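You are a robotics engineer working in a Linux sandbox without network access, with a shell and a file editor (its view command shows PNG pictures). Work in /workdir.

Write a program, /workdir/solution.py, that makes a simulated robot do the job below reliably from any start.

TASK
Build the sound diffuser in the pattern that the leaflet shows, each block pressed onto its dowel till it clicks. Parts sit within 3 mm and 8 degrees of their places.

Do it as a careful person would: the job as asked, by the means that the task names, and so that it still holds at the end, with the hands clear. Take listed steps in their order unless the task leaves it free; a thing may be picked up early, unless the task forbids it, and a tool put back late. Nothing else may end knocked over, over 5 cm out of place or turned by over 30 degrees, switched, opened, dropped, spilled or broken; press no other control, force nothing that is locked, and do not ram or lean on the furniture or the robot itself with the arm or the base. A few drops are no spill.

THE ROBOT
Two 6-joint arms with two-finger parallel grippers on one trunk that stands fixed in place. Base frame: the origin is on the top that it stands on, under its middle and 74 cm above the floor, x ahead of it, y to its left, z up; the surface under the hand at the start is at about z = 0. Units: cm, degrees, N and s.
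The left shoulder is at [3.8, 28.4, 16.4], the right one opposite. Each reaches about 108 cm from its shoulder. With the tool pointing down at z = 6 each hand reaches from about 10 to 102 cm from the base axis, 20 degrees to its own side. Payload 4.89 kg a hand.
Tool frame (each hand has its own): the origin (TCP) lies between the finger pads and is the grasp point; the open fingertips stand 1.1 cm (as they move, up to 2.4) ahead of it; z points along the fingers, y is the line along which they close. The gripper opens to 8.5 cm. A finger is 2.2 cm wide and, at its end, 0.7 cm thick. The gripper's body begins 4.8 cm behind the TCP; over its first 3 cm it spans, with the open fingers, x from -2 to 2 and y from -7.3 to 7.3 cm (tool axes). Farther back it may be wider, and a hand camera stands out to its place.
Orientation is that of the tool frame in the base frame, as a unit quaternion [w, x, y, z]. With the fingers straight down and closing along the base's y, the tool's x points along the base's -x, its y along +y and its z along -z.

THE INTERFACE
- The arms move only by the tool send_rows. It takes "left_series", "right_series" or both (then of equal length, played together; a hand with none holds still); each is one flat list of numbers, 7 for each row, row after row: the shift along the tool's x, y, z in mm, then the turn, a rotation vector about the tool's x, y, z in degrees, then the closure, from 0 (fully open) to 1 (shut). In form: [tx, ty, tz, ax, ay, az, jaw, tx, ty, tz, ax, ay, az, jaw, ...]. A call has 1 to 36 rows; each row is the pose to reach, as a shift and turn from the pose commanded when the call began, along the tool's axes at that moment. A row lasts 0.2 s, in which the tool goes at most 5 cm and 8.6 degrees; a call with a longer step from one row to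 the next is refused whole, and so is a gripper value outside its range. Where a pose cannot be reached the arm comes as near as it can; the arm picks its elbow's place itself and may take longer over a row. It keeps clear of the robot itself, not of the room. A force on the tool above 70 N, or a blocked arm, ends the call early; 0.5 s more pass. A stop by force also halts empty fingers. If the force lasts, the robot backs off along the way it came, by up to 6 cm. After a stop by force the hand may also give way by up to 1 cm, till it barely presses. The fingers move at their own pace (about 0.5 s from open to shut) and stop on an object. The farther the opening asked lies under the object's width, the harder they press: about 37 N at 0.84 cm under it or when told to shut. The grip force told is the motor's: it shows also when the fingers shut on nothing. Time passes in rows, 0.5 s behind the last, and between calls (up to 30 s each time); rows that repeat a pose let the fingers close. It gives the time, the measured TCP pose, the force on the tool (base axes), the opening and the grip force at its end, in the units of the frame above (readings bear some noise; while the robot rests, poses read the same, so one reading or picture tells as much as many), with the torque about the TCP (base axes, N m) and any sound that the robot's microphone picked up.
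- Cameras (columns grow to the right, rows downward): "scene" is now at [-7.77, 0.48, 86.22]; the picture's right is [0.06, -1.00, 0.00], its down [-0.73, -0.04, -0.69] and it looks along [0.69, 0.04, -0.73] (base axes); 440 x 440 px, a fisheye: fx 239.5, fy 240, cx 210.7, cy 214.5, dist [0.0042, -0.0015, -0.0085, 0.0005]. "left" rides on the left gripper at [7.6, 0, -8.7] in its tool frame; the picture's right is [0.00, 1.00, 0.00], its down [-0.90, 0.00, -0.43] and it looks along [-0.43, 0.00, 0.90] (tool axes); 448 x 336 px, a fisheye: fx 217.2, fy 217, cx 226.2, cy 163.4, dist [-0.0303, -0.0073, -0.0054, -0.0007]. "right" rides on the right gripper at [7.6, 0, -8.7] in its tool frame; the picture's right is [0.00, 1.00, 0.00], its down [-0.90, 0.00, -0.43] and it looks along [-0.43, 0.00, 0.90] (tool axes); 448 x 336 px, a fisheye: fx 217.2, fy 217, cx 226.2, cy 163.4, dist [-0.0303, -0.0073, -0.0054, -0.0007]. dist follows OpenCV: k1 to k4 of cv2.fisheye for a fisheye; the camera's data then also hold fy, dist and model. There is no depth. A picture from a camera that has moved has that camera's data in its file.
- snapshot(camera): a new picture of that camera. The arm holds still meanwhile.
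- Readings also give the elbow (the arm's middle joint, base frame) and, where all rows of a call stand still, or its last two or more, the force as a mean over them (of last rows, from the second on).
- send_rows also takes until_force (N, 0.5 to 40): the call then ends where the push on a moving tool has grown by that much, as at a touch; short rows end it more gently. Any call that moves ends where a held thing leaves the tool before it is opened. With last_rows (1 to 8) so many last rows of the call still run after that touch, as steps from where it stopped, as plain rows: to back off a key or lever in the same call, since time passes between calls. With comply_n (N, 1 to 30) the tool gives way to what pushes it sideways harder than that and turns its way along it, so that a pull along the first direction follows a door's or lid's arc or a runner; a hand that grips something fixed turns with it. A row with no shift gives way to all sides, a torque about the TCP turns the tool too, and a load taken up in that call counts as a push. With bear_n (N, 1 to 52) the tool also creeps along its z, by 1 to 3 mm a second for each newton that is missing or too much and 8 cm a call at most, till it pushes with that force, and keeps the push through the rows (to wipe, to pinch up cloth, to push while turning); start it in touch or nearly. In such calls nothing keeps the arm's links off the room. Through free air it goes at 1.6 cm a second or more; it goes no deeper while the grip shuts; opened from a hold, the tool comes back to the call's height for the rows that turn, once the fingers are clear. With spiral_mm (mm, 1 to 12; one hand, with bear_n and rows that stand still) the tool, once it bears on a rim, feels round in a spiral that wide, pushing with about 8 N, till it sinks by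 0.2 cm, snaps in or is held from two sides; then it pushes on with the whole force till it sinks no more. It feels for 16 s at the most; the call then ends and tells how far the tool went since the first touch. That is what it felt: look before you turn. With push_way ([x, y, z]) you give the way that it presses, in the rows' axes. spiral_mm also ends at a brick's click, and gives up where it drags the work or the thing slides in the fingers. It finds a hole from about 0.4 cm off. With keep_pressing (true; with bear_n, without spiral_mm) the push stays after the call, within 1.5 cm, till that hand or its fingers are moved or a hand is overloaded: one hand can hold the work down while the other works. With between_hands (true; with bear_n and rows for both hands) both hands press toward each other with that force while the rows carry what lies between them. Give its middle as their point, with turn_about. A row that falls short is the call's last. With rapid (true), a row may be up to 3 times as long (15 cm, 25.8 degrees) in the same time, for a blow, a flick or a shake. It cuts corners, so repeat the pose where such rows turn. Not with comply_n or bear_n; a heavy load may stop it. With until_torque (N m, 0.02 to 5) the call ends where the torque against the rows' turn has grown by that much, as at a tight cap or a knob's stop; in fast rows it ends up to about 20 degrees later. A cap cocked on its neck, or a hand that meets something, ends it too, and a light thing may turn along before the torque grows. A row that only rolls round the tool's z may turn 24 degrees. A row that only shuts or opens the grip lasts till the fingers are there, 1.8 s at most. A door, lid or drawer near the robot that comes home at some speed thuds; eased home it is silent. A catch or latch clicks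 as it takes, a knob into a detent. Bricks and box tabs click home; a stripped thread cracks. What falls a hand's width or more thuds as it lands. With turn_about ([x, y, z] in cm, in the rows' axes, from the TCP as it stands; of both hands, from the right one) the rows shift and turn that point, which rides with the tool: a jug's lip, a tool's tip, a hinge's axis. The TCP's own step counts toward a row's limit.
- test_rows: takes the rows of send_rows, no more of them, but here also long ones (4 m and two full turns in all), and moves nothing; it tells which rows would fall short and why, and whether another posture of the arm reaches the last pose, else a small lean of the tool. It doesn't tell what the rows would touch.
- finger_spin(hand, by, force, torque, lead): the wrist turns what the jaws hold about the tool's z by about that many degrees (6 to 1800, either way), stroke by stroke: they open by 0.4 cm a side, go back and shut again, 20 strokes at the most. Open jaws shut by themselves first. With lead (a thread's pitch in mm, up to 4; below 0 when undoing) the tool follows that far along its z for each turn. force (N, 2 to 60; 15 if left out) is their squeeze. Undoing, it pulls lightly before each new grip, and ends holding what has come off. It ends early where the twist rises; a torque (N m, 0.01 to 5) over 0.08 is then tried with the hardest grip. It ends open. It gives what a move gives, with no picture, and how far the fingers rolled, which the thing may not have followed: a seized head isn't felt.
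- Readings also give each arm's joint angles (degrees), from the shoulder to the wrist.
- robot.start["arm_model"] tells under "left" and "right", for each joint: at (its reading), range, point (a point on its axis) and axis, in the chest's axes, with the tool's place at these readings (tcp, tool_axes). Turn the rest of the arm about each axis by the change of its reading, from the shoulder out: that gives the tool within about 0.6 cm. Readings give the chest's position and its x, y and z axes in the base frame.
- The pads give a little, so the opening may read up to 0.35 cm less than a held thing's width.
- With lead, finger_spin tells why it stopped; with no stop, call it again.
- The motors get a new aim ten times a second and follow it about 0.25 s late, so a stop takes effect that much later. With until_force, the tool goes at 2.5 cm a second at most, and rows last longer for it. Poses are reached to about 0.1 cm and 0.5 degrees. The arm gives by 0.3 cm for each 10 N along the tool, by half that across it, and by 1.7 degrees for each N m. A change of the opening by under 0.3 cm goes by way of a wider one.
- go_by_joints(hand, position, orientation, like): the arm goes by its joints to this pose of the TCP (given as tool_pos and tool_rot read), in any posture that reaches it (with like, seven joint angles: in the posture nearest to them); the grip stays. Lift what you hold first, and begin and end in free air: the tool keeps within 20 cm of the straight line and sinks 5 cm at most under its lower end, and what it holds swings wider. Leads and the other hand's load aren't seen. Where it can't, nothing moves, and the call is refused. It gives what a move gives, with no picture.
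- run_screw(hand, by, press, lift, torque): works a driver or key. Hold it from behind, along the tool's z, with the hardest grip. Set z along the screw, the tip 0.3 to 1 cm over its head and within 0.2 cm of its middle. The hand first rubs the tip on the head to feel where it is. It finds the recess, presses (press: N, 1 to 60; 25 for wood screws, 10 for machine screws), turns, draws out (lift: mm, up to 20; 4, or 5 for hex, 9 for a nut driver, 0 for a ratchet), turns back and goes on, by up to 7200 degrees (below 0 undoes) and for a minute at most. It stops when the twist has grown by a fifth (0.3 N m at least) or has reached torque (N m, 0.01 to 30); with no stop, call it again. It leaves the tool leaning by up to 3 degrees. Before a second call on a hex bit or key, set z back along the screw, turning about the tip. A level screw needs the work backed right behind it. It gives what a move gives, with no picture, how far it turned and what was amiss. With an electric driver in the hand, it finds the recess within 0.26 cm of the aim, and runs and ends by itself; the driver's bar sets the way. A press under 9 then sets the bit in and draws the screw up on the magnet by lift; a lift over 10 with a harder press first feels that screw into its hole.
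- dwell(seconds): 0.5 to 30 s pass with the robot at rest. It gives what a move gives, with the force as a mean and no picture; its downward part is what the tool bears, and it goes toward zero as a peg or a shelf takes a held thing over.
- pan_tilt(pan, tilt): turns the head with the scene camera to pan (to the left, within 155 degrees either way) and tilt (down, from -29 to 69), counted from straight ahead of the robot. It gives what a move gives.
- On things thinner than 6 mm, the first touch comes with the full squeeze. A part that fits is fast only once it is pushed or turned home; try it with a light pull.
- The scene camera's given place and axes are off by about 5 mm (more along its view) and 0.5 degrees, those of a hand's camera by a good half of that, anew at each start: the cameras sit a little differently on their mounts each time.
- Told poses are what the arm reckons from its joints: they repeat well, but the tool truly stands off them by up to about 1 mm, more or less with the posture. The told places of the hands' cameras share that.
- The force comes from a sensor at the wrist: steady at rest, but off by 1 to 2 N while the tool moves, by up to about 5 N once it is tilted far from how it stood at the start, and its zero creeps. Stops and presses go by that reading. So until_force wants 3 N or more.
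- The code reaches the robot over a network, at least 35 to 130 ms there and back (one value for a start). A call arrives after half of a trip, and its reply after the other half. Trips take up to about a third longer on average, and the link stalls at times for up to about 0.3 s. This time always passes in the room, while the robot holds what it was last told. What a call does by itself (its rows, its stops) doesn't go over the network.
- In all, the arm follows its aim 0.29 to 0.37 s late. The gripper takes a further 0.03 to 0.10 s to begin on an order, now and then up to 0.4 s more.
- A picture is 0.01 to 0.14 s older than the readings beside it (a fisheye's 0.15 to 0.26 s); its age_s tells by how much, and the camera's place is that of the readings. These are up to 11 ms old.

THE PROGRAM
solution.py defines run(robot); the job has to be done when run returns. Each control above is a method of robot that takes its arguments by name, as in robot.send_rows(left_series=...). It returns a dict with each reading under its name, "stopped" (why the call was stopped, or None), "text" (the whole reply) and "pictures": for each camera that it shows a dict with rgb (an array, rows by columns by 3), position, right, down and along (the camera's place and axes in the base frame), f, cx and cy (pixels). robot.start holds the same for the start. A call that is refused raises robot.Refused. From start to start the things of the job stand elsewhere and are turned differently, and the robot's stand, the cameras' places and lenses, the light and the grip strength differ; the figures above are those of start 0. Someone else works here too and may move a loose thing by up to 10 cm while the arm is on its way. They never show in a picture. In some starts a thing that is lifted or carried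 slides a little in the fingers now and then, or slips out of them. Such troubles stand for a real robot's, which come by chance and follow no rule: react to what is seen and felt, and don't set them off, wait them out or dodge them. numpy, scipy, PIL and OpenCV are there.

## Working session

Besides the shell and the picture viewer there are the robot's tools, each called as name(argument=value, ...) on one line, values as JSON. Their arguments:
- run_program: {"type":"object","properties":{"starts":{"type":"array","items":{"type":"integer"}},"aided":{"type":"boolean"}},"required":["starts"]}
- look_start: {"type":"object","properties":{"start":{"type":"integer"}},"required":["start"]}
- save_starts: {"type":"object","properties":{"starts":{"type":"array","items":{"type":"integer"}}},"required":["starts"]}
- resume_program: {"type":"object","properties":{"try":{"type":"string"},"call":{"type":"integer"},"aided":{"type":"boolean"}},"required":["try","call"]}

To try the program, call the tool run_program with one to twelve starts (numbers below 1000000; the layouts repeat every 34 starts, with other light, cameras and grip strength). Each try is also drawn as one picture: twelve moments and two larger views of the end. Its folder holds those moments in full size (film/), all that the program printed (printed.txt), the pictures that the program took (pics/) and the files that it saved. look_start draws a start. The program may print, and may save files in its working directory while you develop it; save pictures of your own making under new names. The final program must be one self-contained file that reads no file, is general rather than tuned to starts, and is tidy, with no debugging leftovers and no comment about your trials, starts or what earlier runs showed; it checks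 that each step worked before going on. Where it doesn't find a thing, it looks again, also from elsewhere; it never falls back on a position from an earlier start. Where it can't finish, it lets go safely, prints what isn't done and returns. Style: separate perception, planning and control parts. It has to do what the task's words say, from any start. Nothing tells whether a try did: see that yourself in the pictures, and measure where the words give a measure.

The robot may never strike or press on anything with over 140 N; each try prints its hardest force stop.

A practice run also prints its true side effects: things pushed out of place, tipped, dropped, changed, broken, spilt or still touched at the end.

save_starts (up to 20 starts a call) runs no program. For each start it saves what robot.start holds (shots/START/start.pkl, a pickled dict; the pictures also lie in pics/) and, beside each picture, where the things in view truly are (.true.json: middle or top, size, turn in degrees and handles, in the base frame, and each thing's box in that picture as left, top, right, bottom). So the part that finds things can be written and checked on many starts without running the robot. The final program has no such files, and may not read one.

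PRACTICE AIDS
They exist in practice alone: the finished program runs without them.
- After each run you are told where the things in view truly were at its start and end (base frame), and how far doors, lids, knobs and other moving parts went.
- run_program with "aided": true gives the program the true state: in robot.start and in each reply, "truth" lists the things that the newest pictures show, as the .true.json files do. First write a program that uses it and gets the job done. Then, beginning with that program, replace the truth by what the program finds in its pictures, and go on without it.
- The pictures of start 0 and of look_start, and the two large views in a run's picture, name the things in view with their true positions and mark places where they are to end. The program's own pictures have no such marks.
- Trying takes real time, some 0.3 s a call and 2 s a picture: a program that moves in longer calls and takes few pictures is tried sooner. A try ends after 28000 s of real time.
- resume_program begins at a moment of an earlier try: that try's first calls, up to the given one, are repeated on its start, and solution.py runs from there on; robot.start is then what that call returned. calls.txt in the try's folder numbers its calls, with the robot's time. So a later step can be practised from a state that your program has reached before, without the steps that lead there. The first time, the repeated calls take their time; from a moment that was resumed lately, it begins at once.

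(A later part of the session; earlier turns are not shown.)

```bash
cd /workdir; sed -n 890,1330p solution.py
```

```text
def read_chart(view, sheet, screens):
    """The pattern from the leaflet's view from above, or None where this picture leaves a doubt."""
    middles = np.array([(*CHART_PITCH * cell_offset(cell), 0) for cell in CELLS])
    half = CHART_PITCH * np.array([2, 1.5]) + 0.6
    border = np.concatenate([grid(np.linspace(-0.9, 0.9, 8) * half[0], [-half[1], half[1]], [0]),
                             grid([-half[0], half[0]], np.linspace(-0.9, 0.9, 6) * half[1], [0])])
    outward = 0.4 * np.sign(border) * np.isclose(np.abs(border), (*half, 1))
    places = grid(CHART_AT[0] + np.arange(-1.6, 1.7, 0.15), CHART_AT[1] + np.arange(-1.6, 1.7, 0.15), [0])[:, None]

    def colours(points):
        return view.sample(view.smooth, apply(sheet, points))

    contrast = tones(colours(places + border + outward))[2] - tones(colours(places + border - outward))[2]
    place = places[np.minimum(contrast, 1).mean(1).argmax()]
    patches = place + middles[:, None] + grid([-0.5, 0, 0.5], [-0.5, 0, 0.5], [0])
    if np.minimum(contrast, 1).mean(1).max() < 0.6 or view.sees(apply(sheet, patches), screens).mean(1).min() < 1:
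        return None
    paper = np.median(colours(place + border + 1.5 * outward), 0)
    u, v, l = (a - b for a, b in zip(tones(np.median(colours(patches), 1)), tones(paper)))
    names = np.where(u < -0.3, "orange", np.where(u + v > 0.3, "blue", np.where(l > np.median(l[np.abs(u) < 0.15]), "cream", "black")))
    if any((names == colour).sum() != EACH for colour in COLOURS) or l[names == "cream"].min() < l[names == "black"].max() + 0.2:
        return None
    hanger = grid([-0.8, 0.8], half[1] + np.array([0.5, 1.1]), [0])
    for way in (1, -1):
        if tones(colours(place + way * hanger))[1].mean() < tones(paper)[1] - 0.25:
            return dict(zip(CELLS, (str(name) for name in names[::way])))
    return None


def search_desk(views):
    """y of the desk's right and left edges."""
    ys = np.arange(-90, 90, 0.5)
    wood = np.median(agreement(views, "desk", plane(np.arange(10, 70, 1.5), ys, 0), doubt=0.05)[0], 0)
    rise, span = np.correlate(wood, np.repeat([-1, 1], 12), "same"), int(DESK_WIDTH / 0.5)
    right = ys[(rise[:-span] - rise[span:]).argmax()]
    return right, right + DESK_WIDTH


def search_boards(views, world):
    xs, ys = np.arange(0, 75, 0.5), np.arange(-75, 75, 0.5)
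    points = plane(xs, ys, BOARD_SIZE[2])
    evidence = agreement(views, "board", points)[0] - agreement(views, "desk", points)[0]
    evidence[(world.frame_boxes()[0].distance(points) < 0.5) | (points[..., 1] < world.desk[0])] = -0.5
    local, boards = plane(np.arange(-24, 24.1, 0.5), np.arange(-24, 24.1, 0.5), 0), []
    for _ in range(2):
        found = []
        for yaw in np.arange(-90, 90, 3.0):
            kernel = Box(flat_pose(0, 0, yaw), (*BOARD_SIZE[:2], 9)).distance(local) < 0
            score = cv2.filter2D(evidence, -1, kernel / kernel.sum(), borderType=cv2.BORDER_CONSTANT)
            i, j = np.unravel_index(score.argmax(), score.shape)
            found.append((score[i, j], xs[i], ys[j], yaw))
        if max(found)[0] > 0.15:
            boards.append(Box(flat_pose(*max(found)[1:], BOARD_SIZE[2] / 2), BOARD_SIZE))
            evidence[boards[-1].distance(points) < 1] = -0.5
    return boards


@functools.lru_cache(maxsize=None)
def resting_turns(colour):
    """Ways in which a block may stand, lie or lean."""
    turns = [turn(Z, yaw) for yaw in range(0, 90, 10)]
    turns += [turn(Z, way) @ turn(X, 18) @ turn(Z, yaw) for way in range(0, 360, 45) for yaw in range(0, 90, 22)]
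    turns += [turn(Z, yaw) @ turn(X, pitch) @ turn(Z, roll) for yaw in range(0, 180, 12)
              for pitch, roll in ((90, 0), (90, 18), (90, -18), (74, 0), (106, 0), (56, 0), (124, 0))]
    return np.array(turns)


def settled(block, world):
    """A fitted pose made level, and set on the desk or a board, where it nearly is so."""
    flat = world.laid_flat(block)
    distance, angle = gap(flat, block.T)
    if angle > 3.5:
        return block.T
    return flat if distance < 0.45 else pose(flat[:3, :3], block.centre)


def steadiness(colour, T, supports):
    """1 for a pose in which a block is borne on all sides, less where it would hover, fall over or sink in."""
    outline = apply(T, block_outline(colour, 1.1).points)
    gaps = np.min([outline[:, 2]] + [box.distance(outline) for box in supports], axis=0)
    borne = (outline[gaps < 0.55] - T[:3, 3]) @ compass(8).T
    if gaps.min() < -0.7:
        return 0.72 if gaps.min() > -1.2 else 0.4
    return 1.0 if borne.max(0, initial=-9).min() > -0.3 else 0.72


def block_fill(views, colour, T, screens):
    """Share of a block's visible faces that has its colour, and how much of them is seen."""
    normals = np.repeat(np.concatenate([np.eye(3), -np.eye(3)]), 8, axis=0)
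    spots = np.where(normals != 0, normals, np.tile(0.6 * CORNERS, (6, 1))) * np.array(block_size(colour)) / 2
    points, normals = apply(T, spots), normals @ T[:3, :3].T
    total, seen, whole = 0.0, 1e-3, 1e-2
    for view in views:
        facing = -(unit(points - view.eye) * normals).sum(-1)
        weight = counted_faces(colour, [normals], [facing - 0.2])[0] * facing
        whole += weight.sum()
        weight = weight * view.sees(points, screens, before_robot=colour in UNLIKE_ROBOT)
        total, seen = total + weight @ view.sample(view.looks(colour), points), seen + weight.sum()
    return total / seen, seen / whole


def fit_block(views, colour, T, screens, reaches=(1.0, 0.7, 0.5, 0.35, 0.25), spacing=1.1, freedom=LOOSE):
    fit = fit_pose(views, [(block_outline(colour, spacing), colour)], T, freedom, reaches, screens)
    fit.support *= min(1.0, block_fill(views, colour, fit.T, screens)[0] / 0.6) * min(1.0, fit.count / 16)
    if colour == "cream":
        fit.support *= np.clip(silhouette_score(views, colour, fit.T[None], screens)[0] / 0.3, 0, 1)
    return fit


def likeliest(fits, colour, supports):
    return max(fits, key=lambda fit: fit.support * steadiness(colour, fit.T, supports))


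def refit_block(views, colour, T, screens, supports):
    """Fits a block from a pose that is nearly right; the squat ones may rest on another face than was thought."""
    turns = [np.eye(3)] + ([turn(X, 90), turn(Y, 90)] if abs(HEIGHTS[colour] - WIDTH) < 2 else [])
    reaches, plumb = (0.8, 0.6, 0.4, 0.3, 0.25), np.abs(T[2, :3]) > 0.99999
    fits = [fit_block(views, colour, T @ pose(R), screens, reaches, 0.7) for R in turns]
    fits[0].support += 0.02
    if plumb.any():  # one that rested level most likely still does
        fits.append(fit_block(views, colour, T, screens, reaches, 0.7, np.where([*plumb, *~plumb], 0.2, LOOSE)))
        fits[-1].support += 0.06
    return likeliest(fits, colour, supports)


def locate_block(views, colour, point, screens, supports):
    """The best pose for a block of this colour round a point."""
    turns = resting_turns(colour)
    rise = np.abs(turns[:, 2]) @ (np.array(block_size(colour)) / 2)
    floor = max(0.0, point[2] - 3.6)
    poses = np.tile(np.eye(4), (len(turns), 1, 1))
    poses[:, :3, :3], poses[:, :2, 3], poses[:, 2, 3] = turns, point[:2], rise + floor + 0.4
    for step, keep in ((1.3, 40), (0.6, 14), (0.3, 6)):
        moves = np.concatenate([grid([-step, 0, step], [-step, 0, step], [0]), grid([0], [0], [-0.5, 0.6])])
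        trials = np.repeat(poses[:, None], len(moves), 1)
        trials[..., :3, 3] += moves
        scores = silhouette_score(views[:5], colour, trials.reshape(-1, 4, 4), screens).reshape(len(poses), -1)
        order = np.argsort(-scores.max(1))[:keep]
        poses = trials[order, scores.argmax(1)[order]]
        if scores.max() < 0.12:
            return Fit(poses[0], 0.0, 0)
    if colour == "cream":
        upright = [flat_pose(*xy, yaw, floor + 2) for xy in (poses[0, :2, 3], point[:2]) for yaw in (0, 30, 60)]
        poses = np.concatenate([poses[:4], upright])
    fit = likeliest([fit_block(views, colour, T, screens) for T in poses], colour, supports)
    return refit_block(views, colour, fit.T, screens, supports) if fit.support > 0.2 else fit


def could_rest(block, world, screens):
    """Whether a block may truly be there: on the desk or on something, and inside nothing."""
    things = screens + world.frame_boxes() + world.leaflet_boxes()[1:]
    core, lowest = apply(block.T, 0.5 * CORNERS * block.half), block.corners()[:, 2].min()
    outline = apply(block.T, block_outline(block.colour, 1.1).points)
    borne = lowest < BOARD_SIZE[2] + 0.9 or any(box.distance(outline).min() < 0.7 for box in things)
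    return (borne and lowest > -0.9 and world.on_desk(block.centre, -0.5)
            and all(box.distance(core).min() > 0 for box in things))


def colour_peaks(views, world, colour, region):
    """Places where the views agree on a block's colour, best first."""
    xs, ys = (np.arange(*span, 0.75) for span in region)
    layers = [(xs, ys, 3.5)]
    if world.frame is not None:
        over_frame = [axis[np.abs(axis - middle) < 15] for axis, middle in zip((xs, ys), world.frame[:2, 3])]
        tallest = max((HEIGHTS[placed] for placed in world.placed.values()), default=1.2)
        layers += [(*over_frame, z) for z in np.arange(6, tallest + 6, 2.5) if min(map(len, over_frame))]
    peaks = []
    for layer in layers:
        points = plane(*layer)
        filled = agreement(views, colour, points, world.leaflet_boxes()[:1])[0]
        score = ndimage.uniform_filter(filled, 4) - (0.7 * ndimage.uniform_filter(filled, 14) if colour == "cream" else 0)
        score = ndimage.gaussian_filter(score, 1.2) * world.on_desk(points, 0.5)
        for box in world.screens() + world.leaflet_boxes()[1:]:
            score[box.distance(points) < 0.8] = 0
        high = (score == ndimage.maximum_filter(score, 5)) & (score > (0.1 if colour == "cream" else 0.3))
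        peaks += [(value - 0.01 * point[2], *point) for value, point in zip(score[high], points[high])]
    return [np.array(peak[1:]) for peak in sorted(peaks, reverse=True)]


def search_blocks(views, world, colour, fixtures, region=((3, 80), (-76, 76))):
    """Blocks of one colour besides those that the world knows, best first; fixtures are the robot's fixed spheres."""
    def clear_of_robot(point):
        return (np.linalg.norm(fixtures[:, :3] - point, axis=1) > fixtures[:, 3] + 1.5).all()

    found = []
    for point in list(filter(clear_of_robot, colour_peaks(views, world, colour, region)))[:9]:
        screens = world.screens() + found
        near = best_views(views, point, screens, 7)
        if near and all(block.distance(point) > 0.8 for block in found):
            supports = screens + world.boards + world.frame_boxes()
            fit = locate_block(near, colour, point, screens, supports)
            block = Block(colour, fit.T, fit.support * steadiness(colour, fit.T, supports) * min(1, 0.4 + 0.3 * len(near)), near)
            if fit.support > 0.42 and clear_of_robot(block.centre) and could_rest(block, world, screens):
                block.T = settled(block, world)
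                if block.T[2, 2] < 0:
                    block.turn_ends()
                found.append(block)
    return sorted(found, key=lambda block: -block.support)


def shows_edges(view, block, screens):
    """Whether a picture shows a block's edges at its place, whatever the shade does to its colour."""
    fit = fit_pose([view], [(block_outline(block.colour, 0.7), block.colour)], block.T, LOOSE, (0.5, 0.3, 0.25), screens)
    return fit.count >= 24 and fit.support > 0.8 and gap(fit.T, block.T)[0] < 0.5


def seems_gone(view, block, screens):
    """Whether a picture shows the block's place well, but not the block."""
    fill, seen = block_fill([view], block.colour, block.T, screens)
    if seen < 0.7 or np.linalg.norm(view.eye - block.centre) > 36 or angle_between(view.eye - block.centre, Z) > 50:
        return False
    fit = fit_block([view], block.colour, block.T, screens, (0.7, 0.5, 0.3))
    misfit = fit.count >= 16 and (fit.support < 0.3 or gap(fit.T, block.T)[0] > 1.3)
    return (fill < 0.2 or misfit) and not shows_edges(view, block, screens)


def hole_contrast(view, block, end, screens):
    """By how much the middle of an end face (+1 or -1) is darker than the ring round it; None if not seen well."""
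    face = block.T @ pose(p=(0, 0, end * block.half[2]))
    ring = compass(12)
    middles = grid(np.arange(-0.3, 0.31, 0.1), np.arange(-0.3, 0.31, 0.1), [0])[:, None]
    to_eye = view.eye - face[:3, 3]
    if (angle_between(to_eye, end * face[:3, 2]) > 58 or np.linalg.norm(to_eye) > 27
            or not view.sees(apply(face, ring), screens).all()):
        return None
    light = np.log(view.smooth.mean(-1) + 4)
    inner, outer = (view.sample(light, apply(face, middles + radius * ring)) for radius in (0.22, 0.85))
    return float((np.percentile(outer, 20, axis=1) - inner.mean(1)).max())


def fit_held(view, colour, T):
    """Fits the block in the fingers, where it can only slide along the pads or swing about the line between them."""
    def fit_from(start, swing, reaches):
        return fit_pose([view], [(block_outline(colour, 0.35), colour)], start, (0.6, 0.06, 0.6, 0.6, swing, 0.6), reaches)

    best = fit_from(T, 0.6, (0.35, 0.25, 0.15, 0.1))
    for swing, pitches, lead in ((0.6, [0], 0.02), (6, [-14, 0, 14], 0.1)):
        if best.support < 0.8:
            fits = [fit_from(T @ pose(turn(Y, pitch), (x, 0, z)), swing, (0.8, 0.6, 0.4, 0.25, 0.15, 0.1))
                    for x, z, pitch in grid([-0.7, 0, 0.7], [-1.2, -0.4, 0.4], pitches)]
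            rivals = [fit for fit in fits if fit.support > best.support + lead and fit.count > 0.7 * best.count
                      and gap(fit.T, T)[0] < 2.2]
            best = max(rivals, key=lambda fit: fit.support, default=best)
    return best
# ======================================================================================
# Planning
# ======================================================================================
TRAVEL_HEIGHT = 15.0  # fingers and loads travel above the tallest block
TRAVEL_MARGIN = 2.0
GRASP_MARGIN = 0.25
SELF_MARGIN = 0.6  # the robot keeps about this far from itself
ARM_GAP = 1.5  # between one arm and the way of the other
MOST_TILT = 62.0  # of the tool from straight down
RELEASE_OPENING = 5.6
MOST_MOVES = 3  # of a block that is only set aside
MOST_DRAGS = 6
RESTING = (np.eye(3), turn(Y, 90), turn(Y, -90), turn(Y, 180))  # standing, lying either way, on its head
PARKED = ((-5, 60, 55, 90, 0), (-10, 35, 25, 90, 0))  # joints 2 to 6
RAISED = (10, 30, 40, 90, 0)  # the wrist is high up, and well off the axis of the first joint
UPRIGHT = (-10, 25, 15, 90, 0)  # slim enough to turn past the mast
DETOURS = ((0, 85, 85, 90), (-30, 90, 60, 90))  # joints 2 to 5: clear of the arm's own foot, and clear of the mast
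NO_SPHERES = np.zeros((0, 4))


def other(side):
    return next(name for name in SIDES if name != side)


def tilt(R):
    """Degrees by which the fingers lean from straight down."""
    return angle_between(R[:3, 2], -Z)


def backed(T, by):
    return shifted(T, -by * T[:3, 2])


def lowest_tip(R):
    """The lowest point of the shut fingertips in the tool frame, when the tool is turned by R."""
    return np.array([*(-np.sign(np.round(R[2, :2], 1)) * (1.1, 0.6)), tip_lead(0)])


def top_of(block):
    """The middle of the face that points up most."""
    upright = np.abs(block.T[2, :3]).argmax()
    return block.centre + block.half[upright] * np.sign(block.T[2, upright]) * block.T[:3, upright]


def squared(grasp):
    """A grasp once the shut fingers have set the block square between them, with its y along the way they close."""
    grasp = flat_pose(0, 0, 90 - 90 * round(heading(grasp[:3, 1]) / 90)) @ grasp
    return pose(turn_onto(grasp[:3, 1], Y) @ grasp[:3, :3], grasp[:3, 3] * (1, 0, 1))


def load_spheres(colour, grasp, radius=0.0):
    """Spheres along the edges of a held block, in the tool frame."""
    points = apply(inverse(grasp), block_outline(colour, 1.5).points)
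    return np.column_stack([points, np.full(len(points), radius)])


@functools.lru_cache(maxsize=None)
def grasps(colour):
    """(cost, tool pose in the block's axes) for each way to hold a block, with the fingers closing along its y."""
    block, found = Box(np.eye(4), block_size(colour)), []
    for pitch in (0, 180, *(sign * a for a in (15, 32, 45, 58, 75, 90, 105, 122, 135, 148, 165) for sign in (1, -1))):
        R = turn(Y, pitch) @ DOWN
        side, _, end = np.sign(np.round(-R[:, 2], 3))
        endwise = abs(R[2, 2]) > 0.9
        holds = ((0, 1.8, 0), (0.3, 0.95, 0)) if endwise else ((0, 2.3, 0), (0.2, 1.5, 0), (0.2, 2.3, 0.7), (0.4, 1.5, 0.7))
        for cost, inset, aside in holds + (((0.5, 0.85, 0), (0.6, 0.85, 0.7)) if colour == "cream" else ()):
            pinch = np.array([side * aside, 0, end * max(block.half[2] - inset, 0)])
            grasp = backed(pose(R, pinch), tip_lead(WIDTH) - 1.0)
            palm = moved_spheres(grasp, gripper_spheres(WIDTH)[1])
            if (block.distance(palm[:, :3]) - palm[:, 3]).min() > 0.15 and not any(np.allclose(grasp, g) for _, g in found):
                found.append((cost, grasp))
    return found


def clears_floor(block, R, grasp):
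    """Whether the gripper's body and camera stay above the desk when the block rests on it turned by R."""
    spheres = moved_spheres(pose(R, np.abs(R[2]) @ block.half * Z) @ grasp, gripper_spheres(WIDTH)[1])
    return (spheres[:, 2] - spheres[:, 3]).min() > 0.2 + GRASP_MARGIN


def onward_grasp(colour, R):
    """A plain grasp for taking a block on towards its dowel, when it rests turned by R."""
    options = [flat_pose(0, 0, spin) @ grasp for _, grasp in grasps(colour) for spin in (0, 180)]
    return min((grasp for grasp in options if tilt(R @ grasp[:3, :3]) < 46), key=lambda grasp: tilt(grasp) - R[2] @ grasp[:3, 0])


@dataclass
class Move:
    """A route to a pose in free air, from where the hand looks and then goes on to its goal."""
    side: str
    legs: list
    goal: np.ndarray = None
    opening: float = None
    block: Block = None
    lift: list = None  # poses that take the block up
    cell: tuple = None
    slide: np.ndarray = None  # by how much the block is dragged, where it can't be grasped

    @property
    def ready(self):
        return self.legs[-1][-1]


class Planner:
    def __init__(self, arms, hands, world):
        self.arms, self.hands, self.world = arms, hands, world
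        self.failures = []  # (side, tool pose) that didn't work out
        self.hold_yaw = True  # till it is known what stands near the shoulders
        self.wanted = NO_SPHERES  # the room for which blocks are being moved aside
        self.drags = 0  # since a block last clicked home

    # ---- collisions

    def joints(self, side):
        return self.arms[side].inverse(self.hands[side].T)[0][0]

    def body_spheres(self, side):
        hand = self.hands[side]
        return np.concatenate([self.arms[side].spheres(hand.T, hand.opening)[0], moved_spheres(hand.T, self.load(side))])

    def fixtures(self, bulk=0.0):
        return np.concatenate([grown(MAST, bulk / 2)] + [grown(arm.foot, bulk) for arm in self.arms.values()])

    def load(self, side):
        hand = self.hands[side]
        return load_spheres(hand.block.colour, hand.grasp) if hand.block else NO_SPHERES

    def free_yaws(self, side):
        """The span through which the first joint turns without sweeping a block away with the shoulder housing."""
        yaws = np.arange(-170.0, 171)
        now = self.joints(side)[0]
        if self.hold_yaw:
            return now - 1, now + 1
        ball, room = self.arms[side].shoulder_ball(yaws), np.full(len(yaws), 9.0)
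        for box in self.world.loose + self.world.placed_boxes():
            room = np.minimum(room, box.distance(ball) - SHOULDER_RADIUS)
        blocked = yaws[(room < min(0.4, np.interp(now, yaws, room) - 0.05)) & (np.abs(yaws - now) > 0.5)]
        return blocked[blocked < now].max(initial=yaws[0]), blocked[blocked > now].min(initial=yaws[-1])

    def clearance(self, side, poses, opening, load=NO_SPHERES, margin=0.0, but=None, beside=NO_SPHERES):
        """For each tool pose, the room that is left beyond the margin; below 0 it collides or is out of reach."""
        poses = np.reshape(poses, (-1, 4, 4))
        arm = self.arms[side]
        q, spare = arm.inverse(poses)
        low, high = self.free_yaws(side)
        result = np.full(len(poses), -9.0)
        reached = (spare > 1.5) & (q[:, 0] > low) & (q[:, 0] < high)
        if not reached.any():
            return result
        housing, upper, fore, wrist = arm.links(q[reached])
        pads, rest = gripper_spheres(round(opening, 1))
        hand = moved_spheres(poses[reached], grown(np.concatenate([pads, grown(rest, 0.2), load]), margin))
        links = grown(np.concatenate([upper[:, 1:], fore, wrist], 1), 0.3)
        moving = np.concatenate([hand, links], 1)
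        room = np.minimum((hand[..., 2] - hand[..., 3]).min(1), 3.0)
        index, spheres = np.repeat(np.arange(len(moving)), moving.shape[1]), moving.reshape(-1, 4)
        for box in [block for block in self.world.loose if block is not but] + self.world.standing_boxes():
            reach = np.abs(box.T[:3, :3]) @ box.half + 3
            near = np.flatnonzero(spheres[:, 2] - spheres[:, 3] < box.centre[2] + reach[2])
            near = near[(np.abs(spheres[near, :2] - box.centre[:2]) < reach[:2] + spheres[near, 3:]).all(1)]
            np.minimum.at(room, index[near], box.distance(spheres[near, :3]) - spheres[near, 3])
        bare = moved_spheres(poses[reached], np.concatenate([pads, rest]))
        ends = np.concatenate([bare, wrist, moved_spheres(poses[reached], load)], 1)
        outer = np.concatenate([ends, fore], 1)
        gaps = [sphere_gap(outer, self.fixtures(FOOT_BULK)), sphere_gap(ends, np.concatenate([housing, upper[:, :7]], 1)),
                sphere_gap(bare, fore) + 0.5, sphere_gap(upper, MAST) + 3.5]
        if len(beside):
            gaps.append(sphere_gap(np.concatenate([outer, upper, housing], 1), beside))
        result[reached] = np.minimum(room, np.min(gaps, axis=0) - SELF_MARGIN)
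        return result

    def effort(self, side, poses):
        """Cost of taking a hand to each pose: far joint travel, joints near their limits, reaching across or back, past failures."""
        poses = np.reshape(poses, (-1, 4, 4))
        q, spare = self.arms[side].inverse(poses)
        cost = (np.abs(q - self.joints(side)).max(1) / 250 + 0.04 * np.maximum(20 - spare, 0)
                + 0.03 * np.maximum(-SIDES[side] * poses[:, 1, 3], 0) + 0.1 * np.maximum(q[:, 0] - 75, 0))
        return cost + 0.8 * self.failed(poses, [side])

    def failed(self, poses, sides=SIDES):
        """How often a pose like each of these didn't work out."""
        count = np.zeros(len(poses))
        for side, T in self.failures:
            alike = (poses[:, :3, :3] * T[:3, :3]).sum((1, 2)) > 2.75
            count += alike & (np.linalg.norm(poses[:, :3, 3] - T[:3, 3], axis=1) < 3) & (side in sides)
        return count

    # ---- routes

    def swing(self, side, A, B):
        """Poses on the way from A to B by the joints, with an even climb."""
        arm = self.arms[side]
        start, end = arm.inverse([A, B])[0]
        share = np.linspace(0, 1, 2 + int(max(np.abs(end - start).max() / 6, np.abs(end - start)[:3].max() / 2)))[1:]
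        poses = arm.forward(start + share[:, None] * (end - start))
        poses[:, 2, 3] = A[2, 3] + share * (B[2, 3] - A[2, 3])
```

```bash
cd /workdir; sed -n 1330,1720p solution.py
```

```text
        poses[:, 2, 3] = A[2, 3] + share * (B[2, 3] - A[2, 3])
        poses[-1] = B
        return poses

    def ways_out(self, side, T):
        """Ways in which a hand may rise: straight up, back along the fingers, away from its shoulder or towards it."""
        away = unit((T[:3, 3] - self.arms[side].base) * (1, 1, 0))
        return [way for way in unit([Z, Z - T[:3, 2], -T[:3, 2], Z + 0.4 * away, Z + away, Z - away]) if way[2] > 0.3]

    def route(self, side, goal, beside=NO_SPHERES):
        """Legs that take a hand up, across and down to a pose; None if there are none."""
        hand, arm, load = self.hands[side], self.arms[side], self.load(side)
        carried = np.concatenate([*gripper_spheres(round(hand.opening, 1)), load])

        def room(poses):
            return self.clearance(side, poses, hand.opening, load, TRAVEL_MARGIN, beside=beside).min()

        def raised(poses, height):
            poses = np.array(poses)
            spheres = moved_spheres(poses, carried)
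            poses[..., 2, 3] += np.maximum(height - (spheres[..., 2] - spheres[..., 3]).min(-1), 0)
            return poses

        def above(T, height, least):
            tops = [shifted(T, (raised(T, height) - T)[2, 3] * way / way[2]) for way in self.ways_out(side, T)]
            return next((top for top in tops if room(straight(T, top)) >= least), None)

        present = room(hand.T)
        distance, angle = gap(hand.T, goal)
        if distance < 5 and angle < 20 and room(straight(hand.T, goal)) >= min(0.0, present - 0.05):
            return [straight(hand.T, goal)]
        ways = [(height, detour) for detour in (None, *DETOURS) for height in (TRAVEL_HEIGHT, 22, 30, 36)]
        for give, (height, detour) in itertools.product((0.05, 0.5) if present < 0.5 else (0.05,), ways):
            tightest = min(0.0, present - give)
            stops = [above(hand.T, height, tightest), above(goal, height, 0.0)]
            if any(stop is None for stop in stops):
                continue
            if detour:
                stops[1:1] = arm.forward(np.array([(yaw, *detour, roll) for yaw, *_, roll in arm.inverse(stops)[0]]))
            legs = [list(raised(self.swing(side, A, B), height)) for A, B in zip(stops, stops[1:])]
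            rooms = self.clearance(side, np.concatenate(legs), hand.opening, load, TRAVEL_MARGIN, beside=beside)
            if rooms[2:].min(initial=rooms[-1]) >= 0 and rooms.min() >= tightest:
                return [straight(hand.T, stops[0]), *legs, straight(stops[-1], goal)]
        return None

    def free_pose(self, side, poses, opening, load=NO_SPHERES):
        """The first of the poses that has the room needed for travel."""
        room = self.clearance(side, poses, opening, load, TRAVEL_MARGIN)
        return poses[int(np.argmax(room > 0.05))] if room.max() > 0.05 else None

    def unfolding(self, side, q):
        """Joint angles that take an arm which is stretched out or bent another way up, round and to its rest."""
        planned, spare = self.arms[side].inverse(self.hands[side].T)
        if np.abs(planned[0] - q).max() < 10 and spare[0] > 15 and q[0] < 60:
            return []
        stops = [q]
        if q[4] < 20:  # the wrist has to flip over
            stops += [(q[0], *RAISED[:2], *q[3:]), (q[0], *RAISED)]
        if q[0] >= 60:  # the shoulder housing passes behind the foot on the way round
            stops += [(q[0], *UPRIGHT), (25, *UPRIGHT)]
        stops = np.array([*stops, (stops[-1][0], *PARKED[0])])
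        return [step for a, b in zip(stops, stops[1:]) for step in np.linspace(a, b, 1 + int(np.ceil(np.abs(b - a).max() / 40)))[1:]]

    def is_parked(self, side):
        yaw, *rest = self.joints(side)
        return yaw < 20 and any(np.abs(np.subtract(rest, shape)).max() < 3 for shape in PARKED)

    def parking(self, side, needed=NO_SPHERES, alone=False):
        """A route to a raised rest that keeps off the spheres which the other arm needs; or as if there were no other arm."""
        arm = self.arms[side]
        yaws = [self.joints(side)[0], *np.arange(-75.0, 91, 15)]
        options = sorted((abs(yaw + 15) / 50 + k, (yaw, *shape)) for yaw in yaws for k, shape in enumerate(PARKED))
        poses = arm.forward(np.array([q for _, q in options]))
        for T in poses[self.clearance(side, poses, self.hands[side].opening, margin=TRAVEL_MARGIN) > 0]:
            if not len(needed) or sphere_gap(arm.spheres(T, FULL_OPENING)[0], needed) > ARM_GAP + 1:
                legs = self.route(side, T, beside=NO_SPHERES if alone else self.body_spheres(other(side)))
                if legs:
                    return legs
        return None

    def swept(self, move):
        """Spheres that the arm and its load fill in a move."""
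        arm = self.arms[move.side]
        poses = np.concatenate(move.legs + ([] if move.goal is None else [straight(move.ready, move.goal)]))
        poses = np.concatenate([poses[::3], [move.ready], poses[-1:]])
        parts = [arm.spheres(poses, FULL_OPENING), moved_spheres(poses, self.load(move.side))]
        if move.lift:
            lifted, load = np.array(move.lift[::-5]), load_spheres(move.block.colour, inverse(move.block.T) @ move.goal)
            parts += [arm.spheres(lifted, FULL_OPENING), moved_spheres(lifted, load)]
        return np.concatenate([part.reshape(-1, 4) for part in parts])

    # ---- where to look from

    def viewpoint(self, point, distance, way=Z, spread=20, sides=SIDES, unlike=(), but=None):
        """A move to where a hand's camera sees a point, if it can be from the given way and unlike the given views."""
        onto = turn_onto(Z, way)
        ways = [(0, unit(way))] + [(0.45 * k, onto @ turn(axis, k * spread) @ Z) for k in (1, 2) for axis in compass(8)]
        screens = [box for box in self.world.screens(but) if box.distance(point) > 0]
        costs, poses = [], []
        for cost, out in ways:
            eye = point + distance * out
            hidden = any(box.hides(eye, point + 0.5 * CORNERS, 0.3).any() for box in screens)
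            if angle_between(out, Z) < 60 and not hidden:
                for roll in range(0, 360, 45):
                    R = turn_onto(Z, out) @ turn(Z, roll) @ DOWN @ turn(Y, 15)
                    costs.append(cost + sum(1.2 * max(0, 1 - angle_between(view.eye - point, out) / 35)
                                            + 0.8 * max(0, 1 - angle_between(view.axes[0], R[:, 1]) / 110) for view in unlike))
                    poses.append(pose(R, eye - R @ CAMERA_AT))
        trials = [(cost + 0.3 * self.is_parked(side), side, T) for side in sides if poses and not self.hands[other(side)].block
                  for cost, T, room in zip(costs + self.effort(side, poses), poses, self.clearance(
                      side, poses, self.hands[side].opening, self.load(side), TRAVEL_MARGIN)) if room > 0]
        tries = 0
        for _, side, T in sorted(trials, key=lambda trial: trial[0]):
            arm = self.arms[side]
            own = np.concatenate([part[0] for part in arm.links(arm.inverse(T)[0], bulk=(1, 0))] + [self.fixtures()])
            if sphere_gap(bead(apply(T, CAMERA_AT), point, 1.0, 2.0)[:-1], own) > 0:
                legs, tries = self.route(side, T), tries + 1
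                if legs or tries == 8:
                    return legs and Move(side, legs)
        return None

    # ---- picking

    def pick(self, block, purpose, tight=False):
        """A move to take a block: to "seat" it, to "turn" it a quarter nearer to upright, or to "shift" it."""
        margin, most_tilt = (0.0, MOST_TILT + 8) if tight else (GRASP_MARGIN, MOST_TILT)
        trials = []
        for side in SIDES:
            options = []
            for cost, grasp in grasps(block.colour):
                tools = [block.T @ flat_pose(0, 0, spin) @ grasp for spin in (0, 90, 180, 270)]
                tools = [T for T in tools if tilt(T) <= most_tilt]
                later = self.later_cost(side, block, grasp, purpose) if tools else None
                if later is not None:
                    options += [(cost + later + (tilt(T) / 60) ** 2, T) for T in tools]
            if not options:
                continue
            costs, tools = (np.array(column) for column in zip(*options))
            costs += self.effort(side, tools)
            shut = self.clearance(side, tools, WIDTH, but=block)
            usable = (shut > margin) & (self.failed(tools) < 2)
            costs, tools, shut = costs[usable], tools[usable], shut[usable]
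            for narrowness, opening in ((0, 7.4), (0.3, 6.4), (0.8, 5.6)) if len(tools) else ():
                room = self.clearance(side, tools, opening, but=block)
                total = costs + narrowness + np.maximum(1.2 - room, 0) + np.maximum(0.6 - shut, 0)
                trials += [(cost, side, T, opening) for cost, T, r in zip(total, tools, room) if r > margin]
        routes = 0
        for _, side, T, opening in sorted(trials, key=lambda trial: trial[0]):
            ready = self.free_pose(side, [backed(T, by) for by in (7, 10, 13, 17)], FULL_OPENING)
            lift = (ready is not None and self.clearance(side, straight(ready, T), opening, but=block).min() > margin
                    and self.lift(side, T, block))
            if lift:
                legs, routes = self.route(side, ready), routes + 1
                if legs or routes == 6:
                    return legs and Move(side, legs, T, opening, block, lift)
        return None

    def pick_askew(self, block):
        """A move to take a tilted block as if two of its sides were plumb; the fingers square it as they shut."""
        here, pinch = block.T, top_of(block) - 2 * Z
        for normal in here[:3, :2].T:
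            if 0.08 < abs(normal[2]) < 0.45:
                block.T = pose(turn_onto(normal, normal * (1, 1, 0)), pinch) @ shifted(here, -pinch)
                move, block.T = self.advance(block) or self.pick(block, "shift"), here
                if move:
                    return move
        return None

    def later_cost(self, side, block, grasp, purpose):
        """What a grasp costs when the block is put down again; None if it doesn't serve the purpose."""
        if purpose == "seat":
            return tilt(grasp) / 10 if self.seatings(side, block.colour, grasp) else None
        for R in RESTING:
            gain = block.turns_left() - Block(block.colour, pose(R)).turns_left()
            if gain >= (purpose == "turn") and tilt(R @ grasp[:3, :3]) <= MOST_TILT and clears_floor(block, R, grasp):
                return (tilt(R @ grasp[:3, :3]) / 60) ** 2 - gain
        return None

    def lift(self, side, tool, block):
        """Poses that lift a block clear of its neighbours."""
        load = load_spheres(block.colour, inverse(block.T) @ tool, -0.6)
        lifts = [[shifted(tool, by * way) for by in np.arange(1.0, 12)] for way in self.ways_out(side, tool)]
        lifts = [poses for poses in lifts if self.clearance(side, poses, WIDTH, load, but=block).min() > 0]
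        return max(lifts, default=None,
                   key=lambda poses: min(0, self.clearance(side, poses[-1], WIDTH, load, TRAVEL_MARGIN + 0.6, but=block)[0]))

    def slides(self, block):
        """Ways in which a block can slide without meeting a step, the shortest first; one on a board's edge may go either way."""
        world = self.world
        outline = apply(block.T, block_outline(block.colour, 1.5).points)
        things = world.screens(block) + world.frame_boxes() + world.leaflet_boxes() + world.keep_out()
        feet = self.fixtures()
        raised = block.centre[2] > np.linalg.norm(top_of(block) - block.centre) + 0.3
        for slide in (length * way for length in (8, 12, 16) for way in compass(16)):
            path = outline + np.linspace(0, 1, 9)[:, None, None] * slide
            over = world.board_edge(path) < 0.3
            room = np.min([box.distance(path).min(1) for box in things]
                          + [(np.linalg.norm(path[..., None, :] - feet[:, :3], axis=-1) - feet[:, 3]).min((1, 2))], axis=0)
            onto_board = raised and over[0].any() and over[-1].all() and (over >= over[0]).all()
            onto_desk = not over[0].all() and not over[-1].any() and (over <= over[0]).all()
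            if ((onto_board or onto_desk) and room.min() > min(0.5, room[0] - 0.1)
                    and world.on_desk(path[-1], 1).all() and 8 < (block.centre + slide)[0] < 64):
                yield slide

    def is_free_after(self, block, slide, more_drags):
        """Whether a block can be grasped after a slide, or else be dragged on to where it can."""
        here, block.T = block.T, shifted(block.T, slide)
        block.T = self.world.laid_flat(block)
        move, block.T = self.pick(block, "shift") or (more_drags and self.drag(block, more_drags - 1)), here
        return bool(move)

    def drag(self, block, more_drags=0):
        """A move to slide a low block, under the shut fingertips, towards where it can be grasped."""
        top = top_of(block)
        if top[2] > 7 or self.drags >= MOST_DRAGS:
            return None
        turns = [turn(axis, lean) @ turn(Z, roll) @ DOWN for lean in (0, 15, 30, 42, 54) for axis in compass(12 if lean else 1)
                 for roll in range(0, 360, 45)]
        for slide in itertools.islice(self.slides(block), 12 if more_drags else None):
            touch = top - 0.9 * unit(slide) + 0.6 * Z  # behind the middle, or the block would tip over
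            tools = np.array([pose(R, touch - R @ lowest_tip(R)) for R in turns])
            trials = [(cost + (tilt(T) / 45) ** 2 + max(0, 1.5 - room), side, T) for side in SIDES for cost, T, room in zip(
                self.effort(side, tools), tools, self.clearance(side, tools, 0, but=block)) if room > GRASP_MARGIN]
            if not trials or not all(self.is_free_after(block, share * slide, more_drags) for share in ((1,) if more_drags else (1, 0.7))):
                continue
            for _, side, T in sorted(trials, key=lambda trial: trial[0])[:30]:
                end = shifted(T, slide)
                ready = self.free_pose(side, [backed(T, by) for by in (7, 10, 13, 17)], FULL_OPENING)
                path = [*straight(T if ready is None else ready, T), *straight(T, end), *straight(end, backed(end, 7))]
                legs = ready is not None and self.clearance(side, path, 0, but=block).min() > GRASP_MARGIN and self.route(side, ready)
                if legs:
                    return Move(side, legs, T, 0, block, slide=slide)
        return None

    def hindrances(self, blocks):
        """Loose blocks that may keep the arms from these, the likeliest first."""
        def nearness(block):
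            to_base = min(np.hypot(*(block.centre - arm.base)[:2]) for arm in self.arms.values())
            tall = block.corners()[:, 2].max() > 7
            return min(*(np.linalg.norm(block.centre - target.centre) for target in blocks if target is not block),
                       self.world.frame_boxes()[0].distance(block.centre) + 2, to_base - 10 if tall else 99)

        return sorted((block for block in self.world.loose if blocks and nearness(block) < 16), key=nearness)

    def advance(self, block, tight=False):
        """A move that brings a block of the due colour nearer to its dowel, if only to a roomier spot."""
        return (self.pick(block, "turn" if block.turns_left() else "seat", tight)
                or (block.moves < 2 and (tight or not block.turns_left()) and self.pick(block, "shift", tight)))

    def frees(self, blocks, due):
        """A move that could take a due block if these blocks were gone."""
        loose, self.world.loose = self.world.loose, [block for block in self.world.loose if block not in blocks]
        freed = next(filter(None, (self.advance(block, tight=True) for block in due if block not in blocks)), None)
        self.world.loose = loose
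        return freed

    def picks(self):
        """Tries at a next move, the best first: off the frame, the colour that is due, then what is in its way."""
        world, self.wanted = self.world, NO_SPHERES
        due = sorted((block for block in world.loose if block.colour == world.due()), key=Block.turns_left)
        for block in world.loose:
            outline = apply(block.T, block_outline(block.colour, 1.1).points)
            if world.frame_boxes()[0].distance(outline * (1, 1, 0)).min() < 0.3:
                yield (block in due and self.advance(block)) or self.pick(block, "shift") or self.pick(block, "shift", True)
        yield from (self.advance(block) for block in due)
        hindrances = [block for block in self.hindrances(due) if block.moves < MOST_MOVES]
        yield from (self.advance(block, tight=True) for block in due)
        for count in (1, 2, 3, len(hindrances)):
            for group in itertools.combinations(hindrances[:len(hindrances) if count > 3 else 8 - count], count):
                freed = self.frees(group, due)
                if freed:
                    spheres = self.swept(freed)
                    self.wanted = spheres[spheres[:, 2] - spheres[:, 3] < TRAVEL_HEIGHT - 2]
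                    yield from (self.pick(block, "shift", tight) for tight in (False, True) for block in group)
        out_of_grasp = [block for block in due if not self.pick(block, "shift", True)]
        yield from (self.pick_askew(block) for block in out_of_grasp)
        yield from (self.drag(block) for block in out_of_grasp)
        yield from (self.pick(block, "shift", True) for block in due + hindrances if block.moves < (MOST_MOVES if block in due else 1))
        yield from (self.drag(block, 1) for block in out_of_grasp)

    def next_pick(self):
        return next(filter(None, self.picks()), None)

    # ---- putting down

    def seatings(self, side, colour, grasp):
        """(cost, cell, tool pose) for each way to press a block home that is held so."""
        if tilt(grasp) > 20:
            return []
        world = self.world
        cells = [cell for cell in world.free_cells(colour) for _ in range(4)]
        tools = np.array([world.frame @ seat(cell, colour) @ flat_pose(0, 0, 90 * k) @ grasp for k, cell in enumerate(cells)])
        if not cells:
            return []
        room = np.min([self.clearance(side, [shifted(T, by * Z) for T in tools], opening)
                       for opening, by in ((WIDTH, 0), (RELEASE_OPENING, 0), (RELEASE_OPENING, 3), (WIDTH, 7))], axis=0)
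        eyes = tools[:, :2, :3] @ CAMERA_AT + tools[:, :2, 3]
        to_base = np.min([np.linalg.norm(tools[:, :2, 3] - arm.base[:2], axis=1) for arm in self.arms.values()], axis=0)
        costs = (self.effort(side, tools) + 0.06 * np.linalg.norm(eyes - world.frame[:2, 3], axis=1)
                 + np.maximum(1.0 - room, 0) + 0.5 * np.maximum(27 - to_base, 0))
        return sorted((trial for trial, r in zip(zip(costs, cells, tools), room) if r > 0.2), key=lambda trial: trial[0])

    def seating(self, side):
        """A move to over a free dowel for the held block."""
        hand, world = self.hands[side], self.world
        colour = hand.block.colour
        tallest = max([DOWEL_TOP - PLATE_TOP] + [HEIGHTS[placed] for placed in world.placed.values()])
        for _, cell, T in self.seatings(side, colour, hand.grasp)[:6]:
            column = apply(T, self.load(side)[:, :3])[None] + np.arange(0, 12, 2.0)[:, None, None] * Z
            if any(block.distance(column).min() < 0.3 for block in world.loose) or BRACKET.distance(column).min() < -0.1:
                continue
            ready = self.free_pose(side, [shifted(T, (tallest + by) * Z) for by in (2.5, 5.5, 9, 13)], WIDTH, self.load(side))
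            legs = ready is not None and self.route(side, ready)
            if legs:
                return Move(side, legs, T, cell=cell)
        return None

    def descent(self, move):
        """Tool poses from over a cell to just over its dowel, each as far from the neighbours as can be."""
        world = self.world
        across = np.linspace(-1, 1, 7)
        footprint = apply(world.frame, grid(across, across, [0]) * WIDTH / 2 + (*PITCH * cell_offset(move.cell), 0))
        shifts = 0.3 * grid(across, across, [0]) @ world.frame[:3, :3].T
        neighbours = [(round(box.corners()[:, 2].max(), 1), box.distance(shifts[:, None] + footprint + box.centre[2] * Z).min(1))
                      for box in world.placed_boxes() + [BRACKET]]
        stops = []
        for level in sorted({top for top, gaps in neighbours if gaps.min() < 0.7}, reverse=True):
            least = np.min([gaps for top, gaps in neighbours if top >= level], axis=0)
            best = shifts[(least - 0.1 * np.linalg.norm(shifts, axis=1)).argmax()]
            stops += [best + (level + 0.8) * Z, best + (level - 0.5) * Z]
        return [shifted(move.goal, stop - PLATE_TOP * Z) for stop in (*stops, (DOWEL_TOP + 0.4) * Z)]

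    def pressing(self, box):
        """A move to press with the shut fingertips on a block that sits on its dowel."""
        tools = np.array([box.T @ flat_pose(0, 0, roll, box.half[2] + tip_lead(0) + 0.7) @ pose(DOWN) for roll in range(0, 360, 45)])
        trials = [(cost - room, side, T) for side in SIDES
                  for cost, T, room in zip(self.effort(side, tools), tools, self.clearance(side, tools, 0)) if room > 0]
        for _, side, T in sorted(trials, key=lambda trial: trial[0]):
            ready = self.free_pose(side, [backed(T, by) for by in (7, 10, 13, 17)], FULL_OPENING)
            legs = ready is not None and self.clearance(side, straight(ready, T), 0).min() > 0 and self.route(side, ready)
            if legs:
                return Move(side, legs, T)
        return None

    def free_spots(self, colour, near, radius):
        """(cost, point) of flat places with room for a block and the hand, out of the way of the blocks that are due."""
        world = self.world
        spots = grid(np.arange(16, 59, 2.5), np.arange(world.desk[0] + 10, world.desk[1] - 11, 2.5), [0])
        edge = world.board_edge(spots)
        spots[edge < 0, 2] = BOARD_SIZE[2]
        boxes = world.loose + world.frame_boxes() + world.leaflet_boxes()
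        room = np.min([box.distance(spots + 3 * Z) for box in boxes], axis=0) - radius
        to_base = np.min([np.linalg.norm(spots[:, :2] - arm.base[:2], axis=1) for arm in self.arms.values()], axis=0)
        costs = (0.4 * np.maximum(7 - room, 0) + 0.3 * np.maximum(11 - world.frame_boxes()[0].distance(spots), 0)
                 + 0.3 * np.maximum(32 - to_base, 0) + 0.025 * np.linalg.norm(spots[:, :2] - near[:2], axis=1))
        for block in world.loose:
            if block.colour == world.due() != colour:
                costs += 0.25 * np.maximum(20 - block.distance(spots), 0)
        if len(self.wanted):
            apart = np.linalg.norm(spots[:, None, :2] - self.wanted[:, :2], axis=-1) - self.wanted[:, 3]
            costs += 3 * (apart.min(1) < radius + 1)
        usable = (np.abs(edge) > radius + 0.8) & (room > 1.5) & (to_base > 26)
        chosen = []
        for cost, spot in sorted(zip(costs[usable], spots[usable]), key=lambda pair: pair[0]):
            if len(chosen) < 20 and all(np.linalg.norm(spot - taken) > 4.5 for _, taken in chosen):
                chosen.append((cost, spot))
        return chosen

    def set_down(self, side):
        """A move to over a free spot, where the held block comes to rest as near to upright as the grasp lets it."""
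        hand = self.hands[side]
        for R in (*RESTING, DOWN @ hand.grasp[:3, :3].T):
            if tilt(R @ hand.grasp[:3, :3]) > MOST_TILT + 10:
                continue
            extent = np.abs(R) @ hand.block.half
            rise = max(extent[2], tip_lead(WIDTH) + 0.35 - R[2] @ hand.grasp[:3, 3])
            options = [(cost, pose(turn(Z, yaw) @ R, spot + rise * Z) @ hand.grasp)
                       for cost, spot in self.free_spots(hand.block.colour, hand.T[:3, 3], np.hypot(*extent[:2]))
                       for yaw in range(0, 360, 30)]
            if not options:
                continue
            costs, tools = (np.array(column) for column in zip(*options))
            room = np.min([self.clearance(side, [backed(T, by) for T in tools], opening)
                           for opening, by in ((WIDTH, 0), (7.0, 0), (7.0, 4), (7.0, 9))], axis=0)
            onward = self.clearance(side, tools @ inverse(hand.grasp) @ onward_grasp(hand.block.colour, R), 7.4)
            costs += self.effort(side, tools) + np.maximum(1.5 - room, 0) + 3 * np.clip(1.2 - onward, 0, 1)
            for i in [i for i in np.argsort(costs) if room[i] > GRASP_MARGIN][:12]:
                ready = self.free_pose(side, [shifted(tools[i], by * Z) for by in (3, 6, 10, 14)], WIDTH, self.load(side))
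                legs = ready is not None and self.route(side, ready)
                if legs:
                    return Move(side, legs, tools[i])
```

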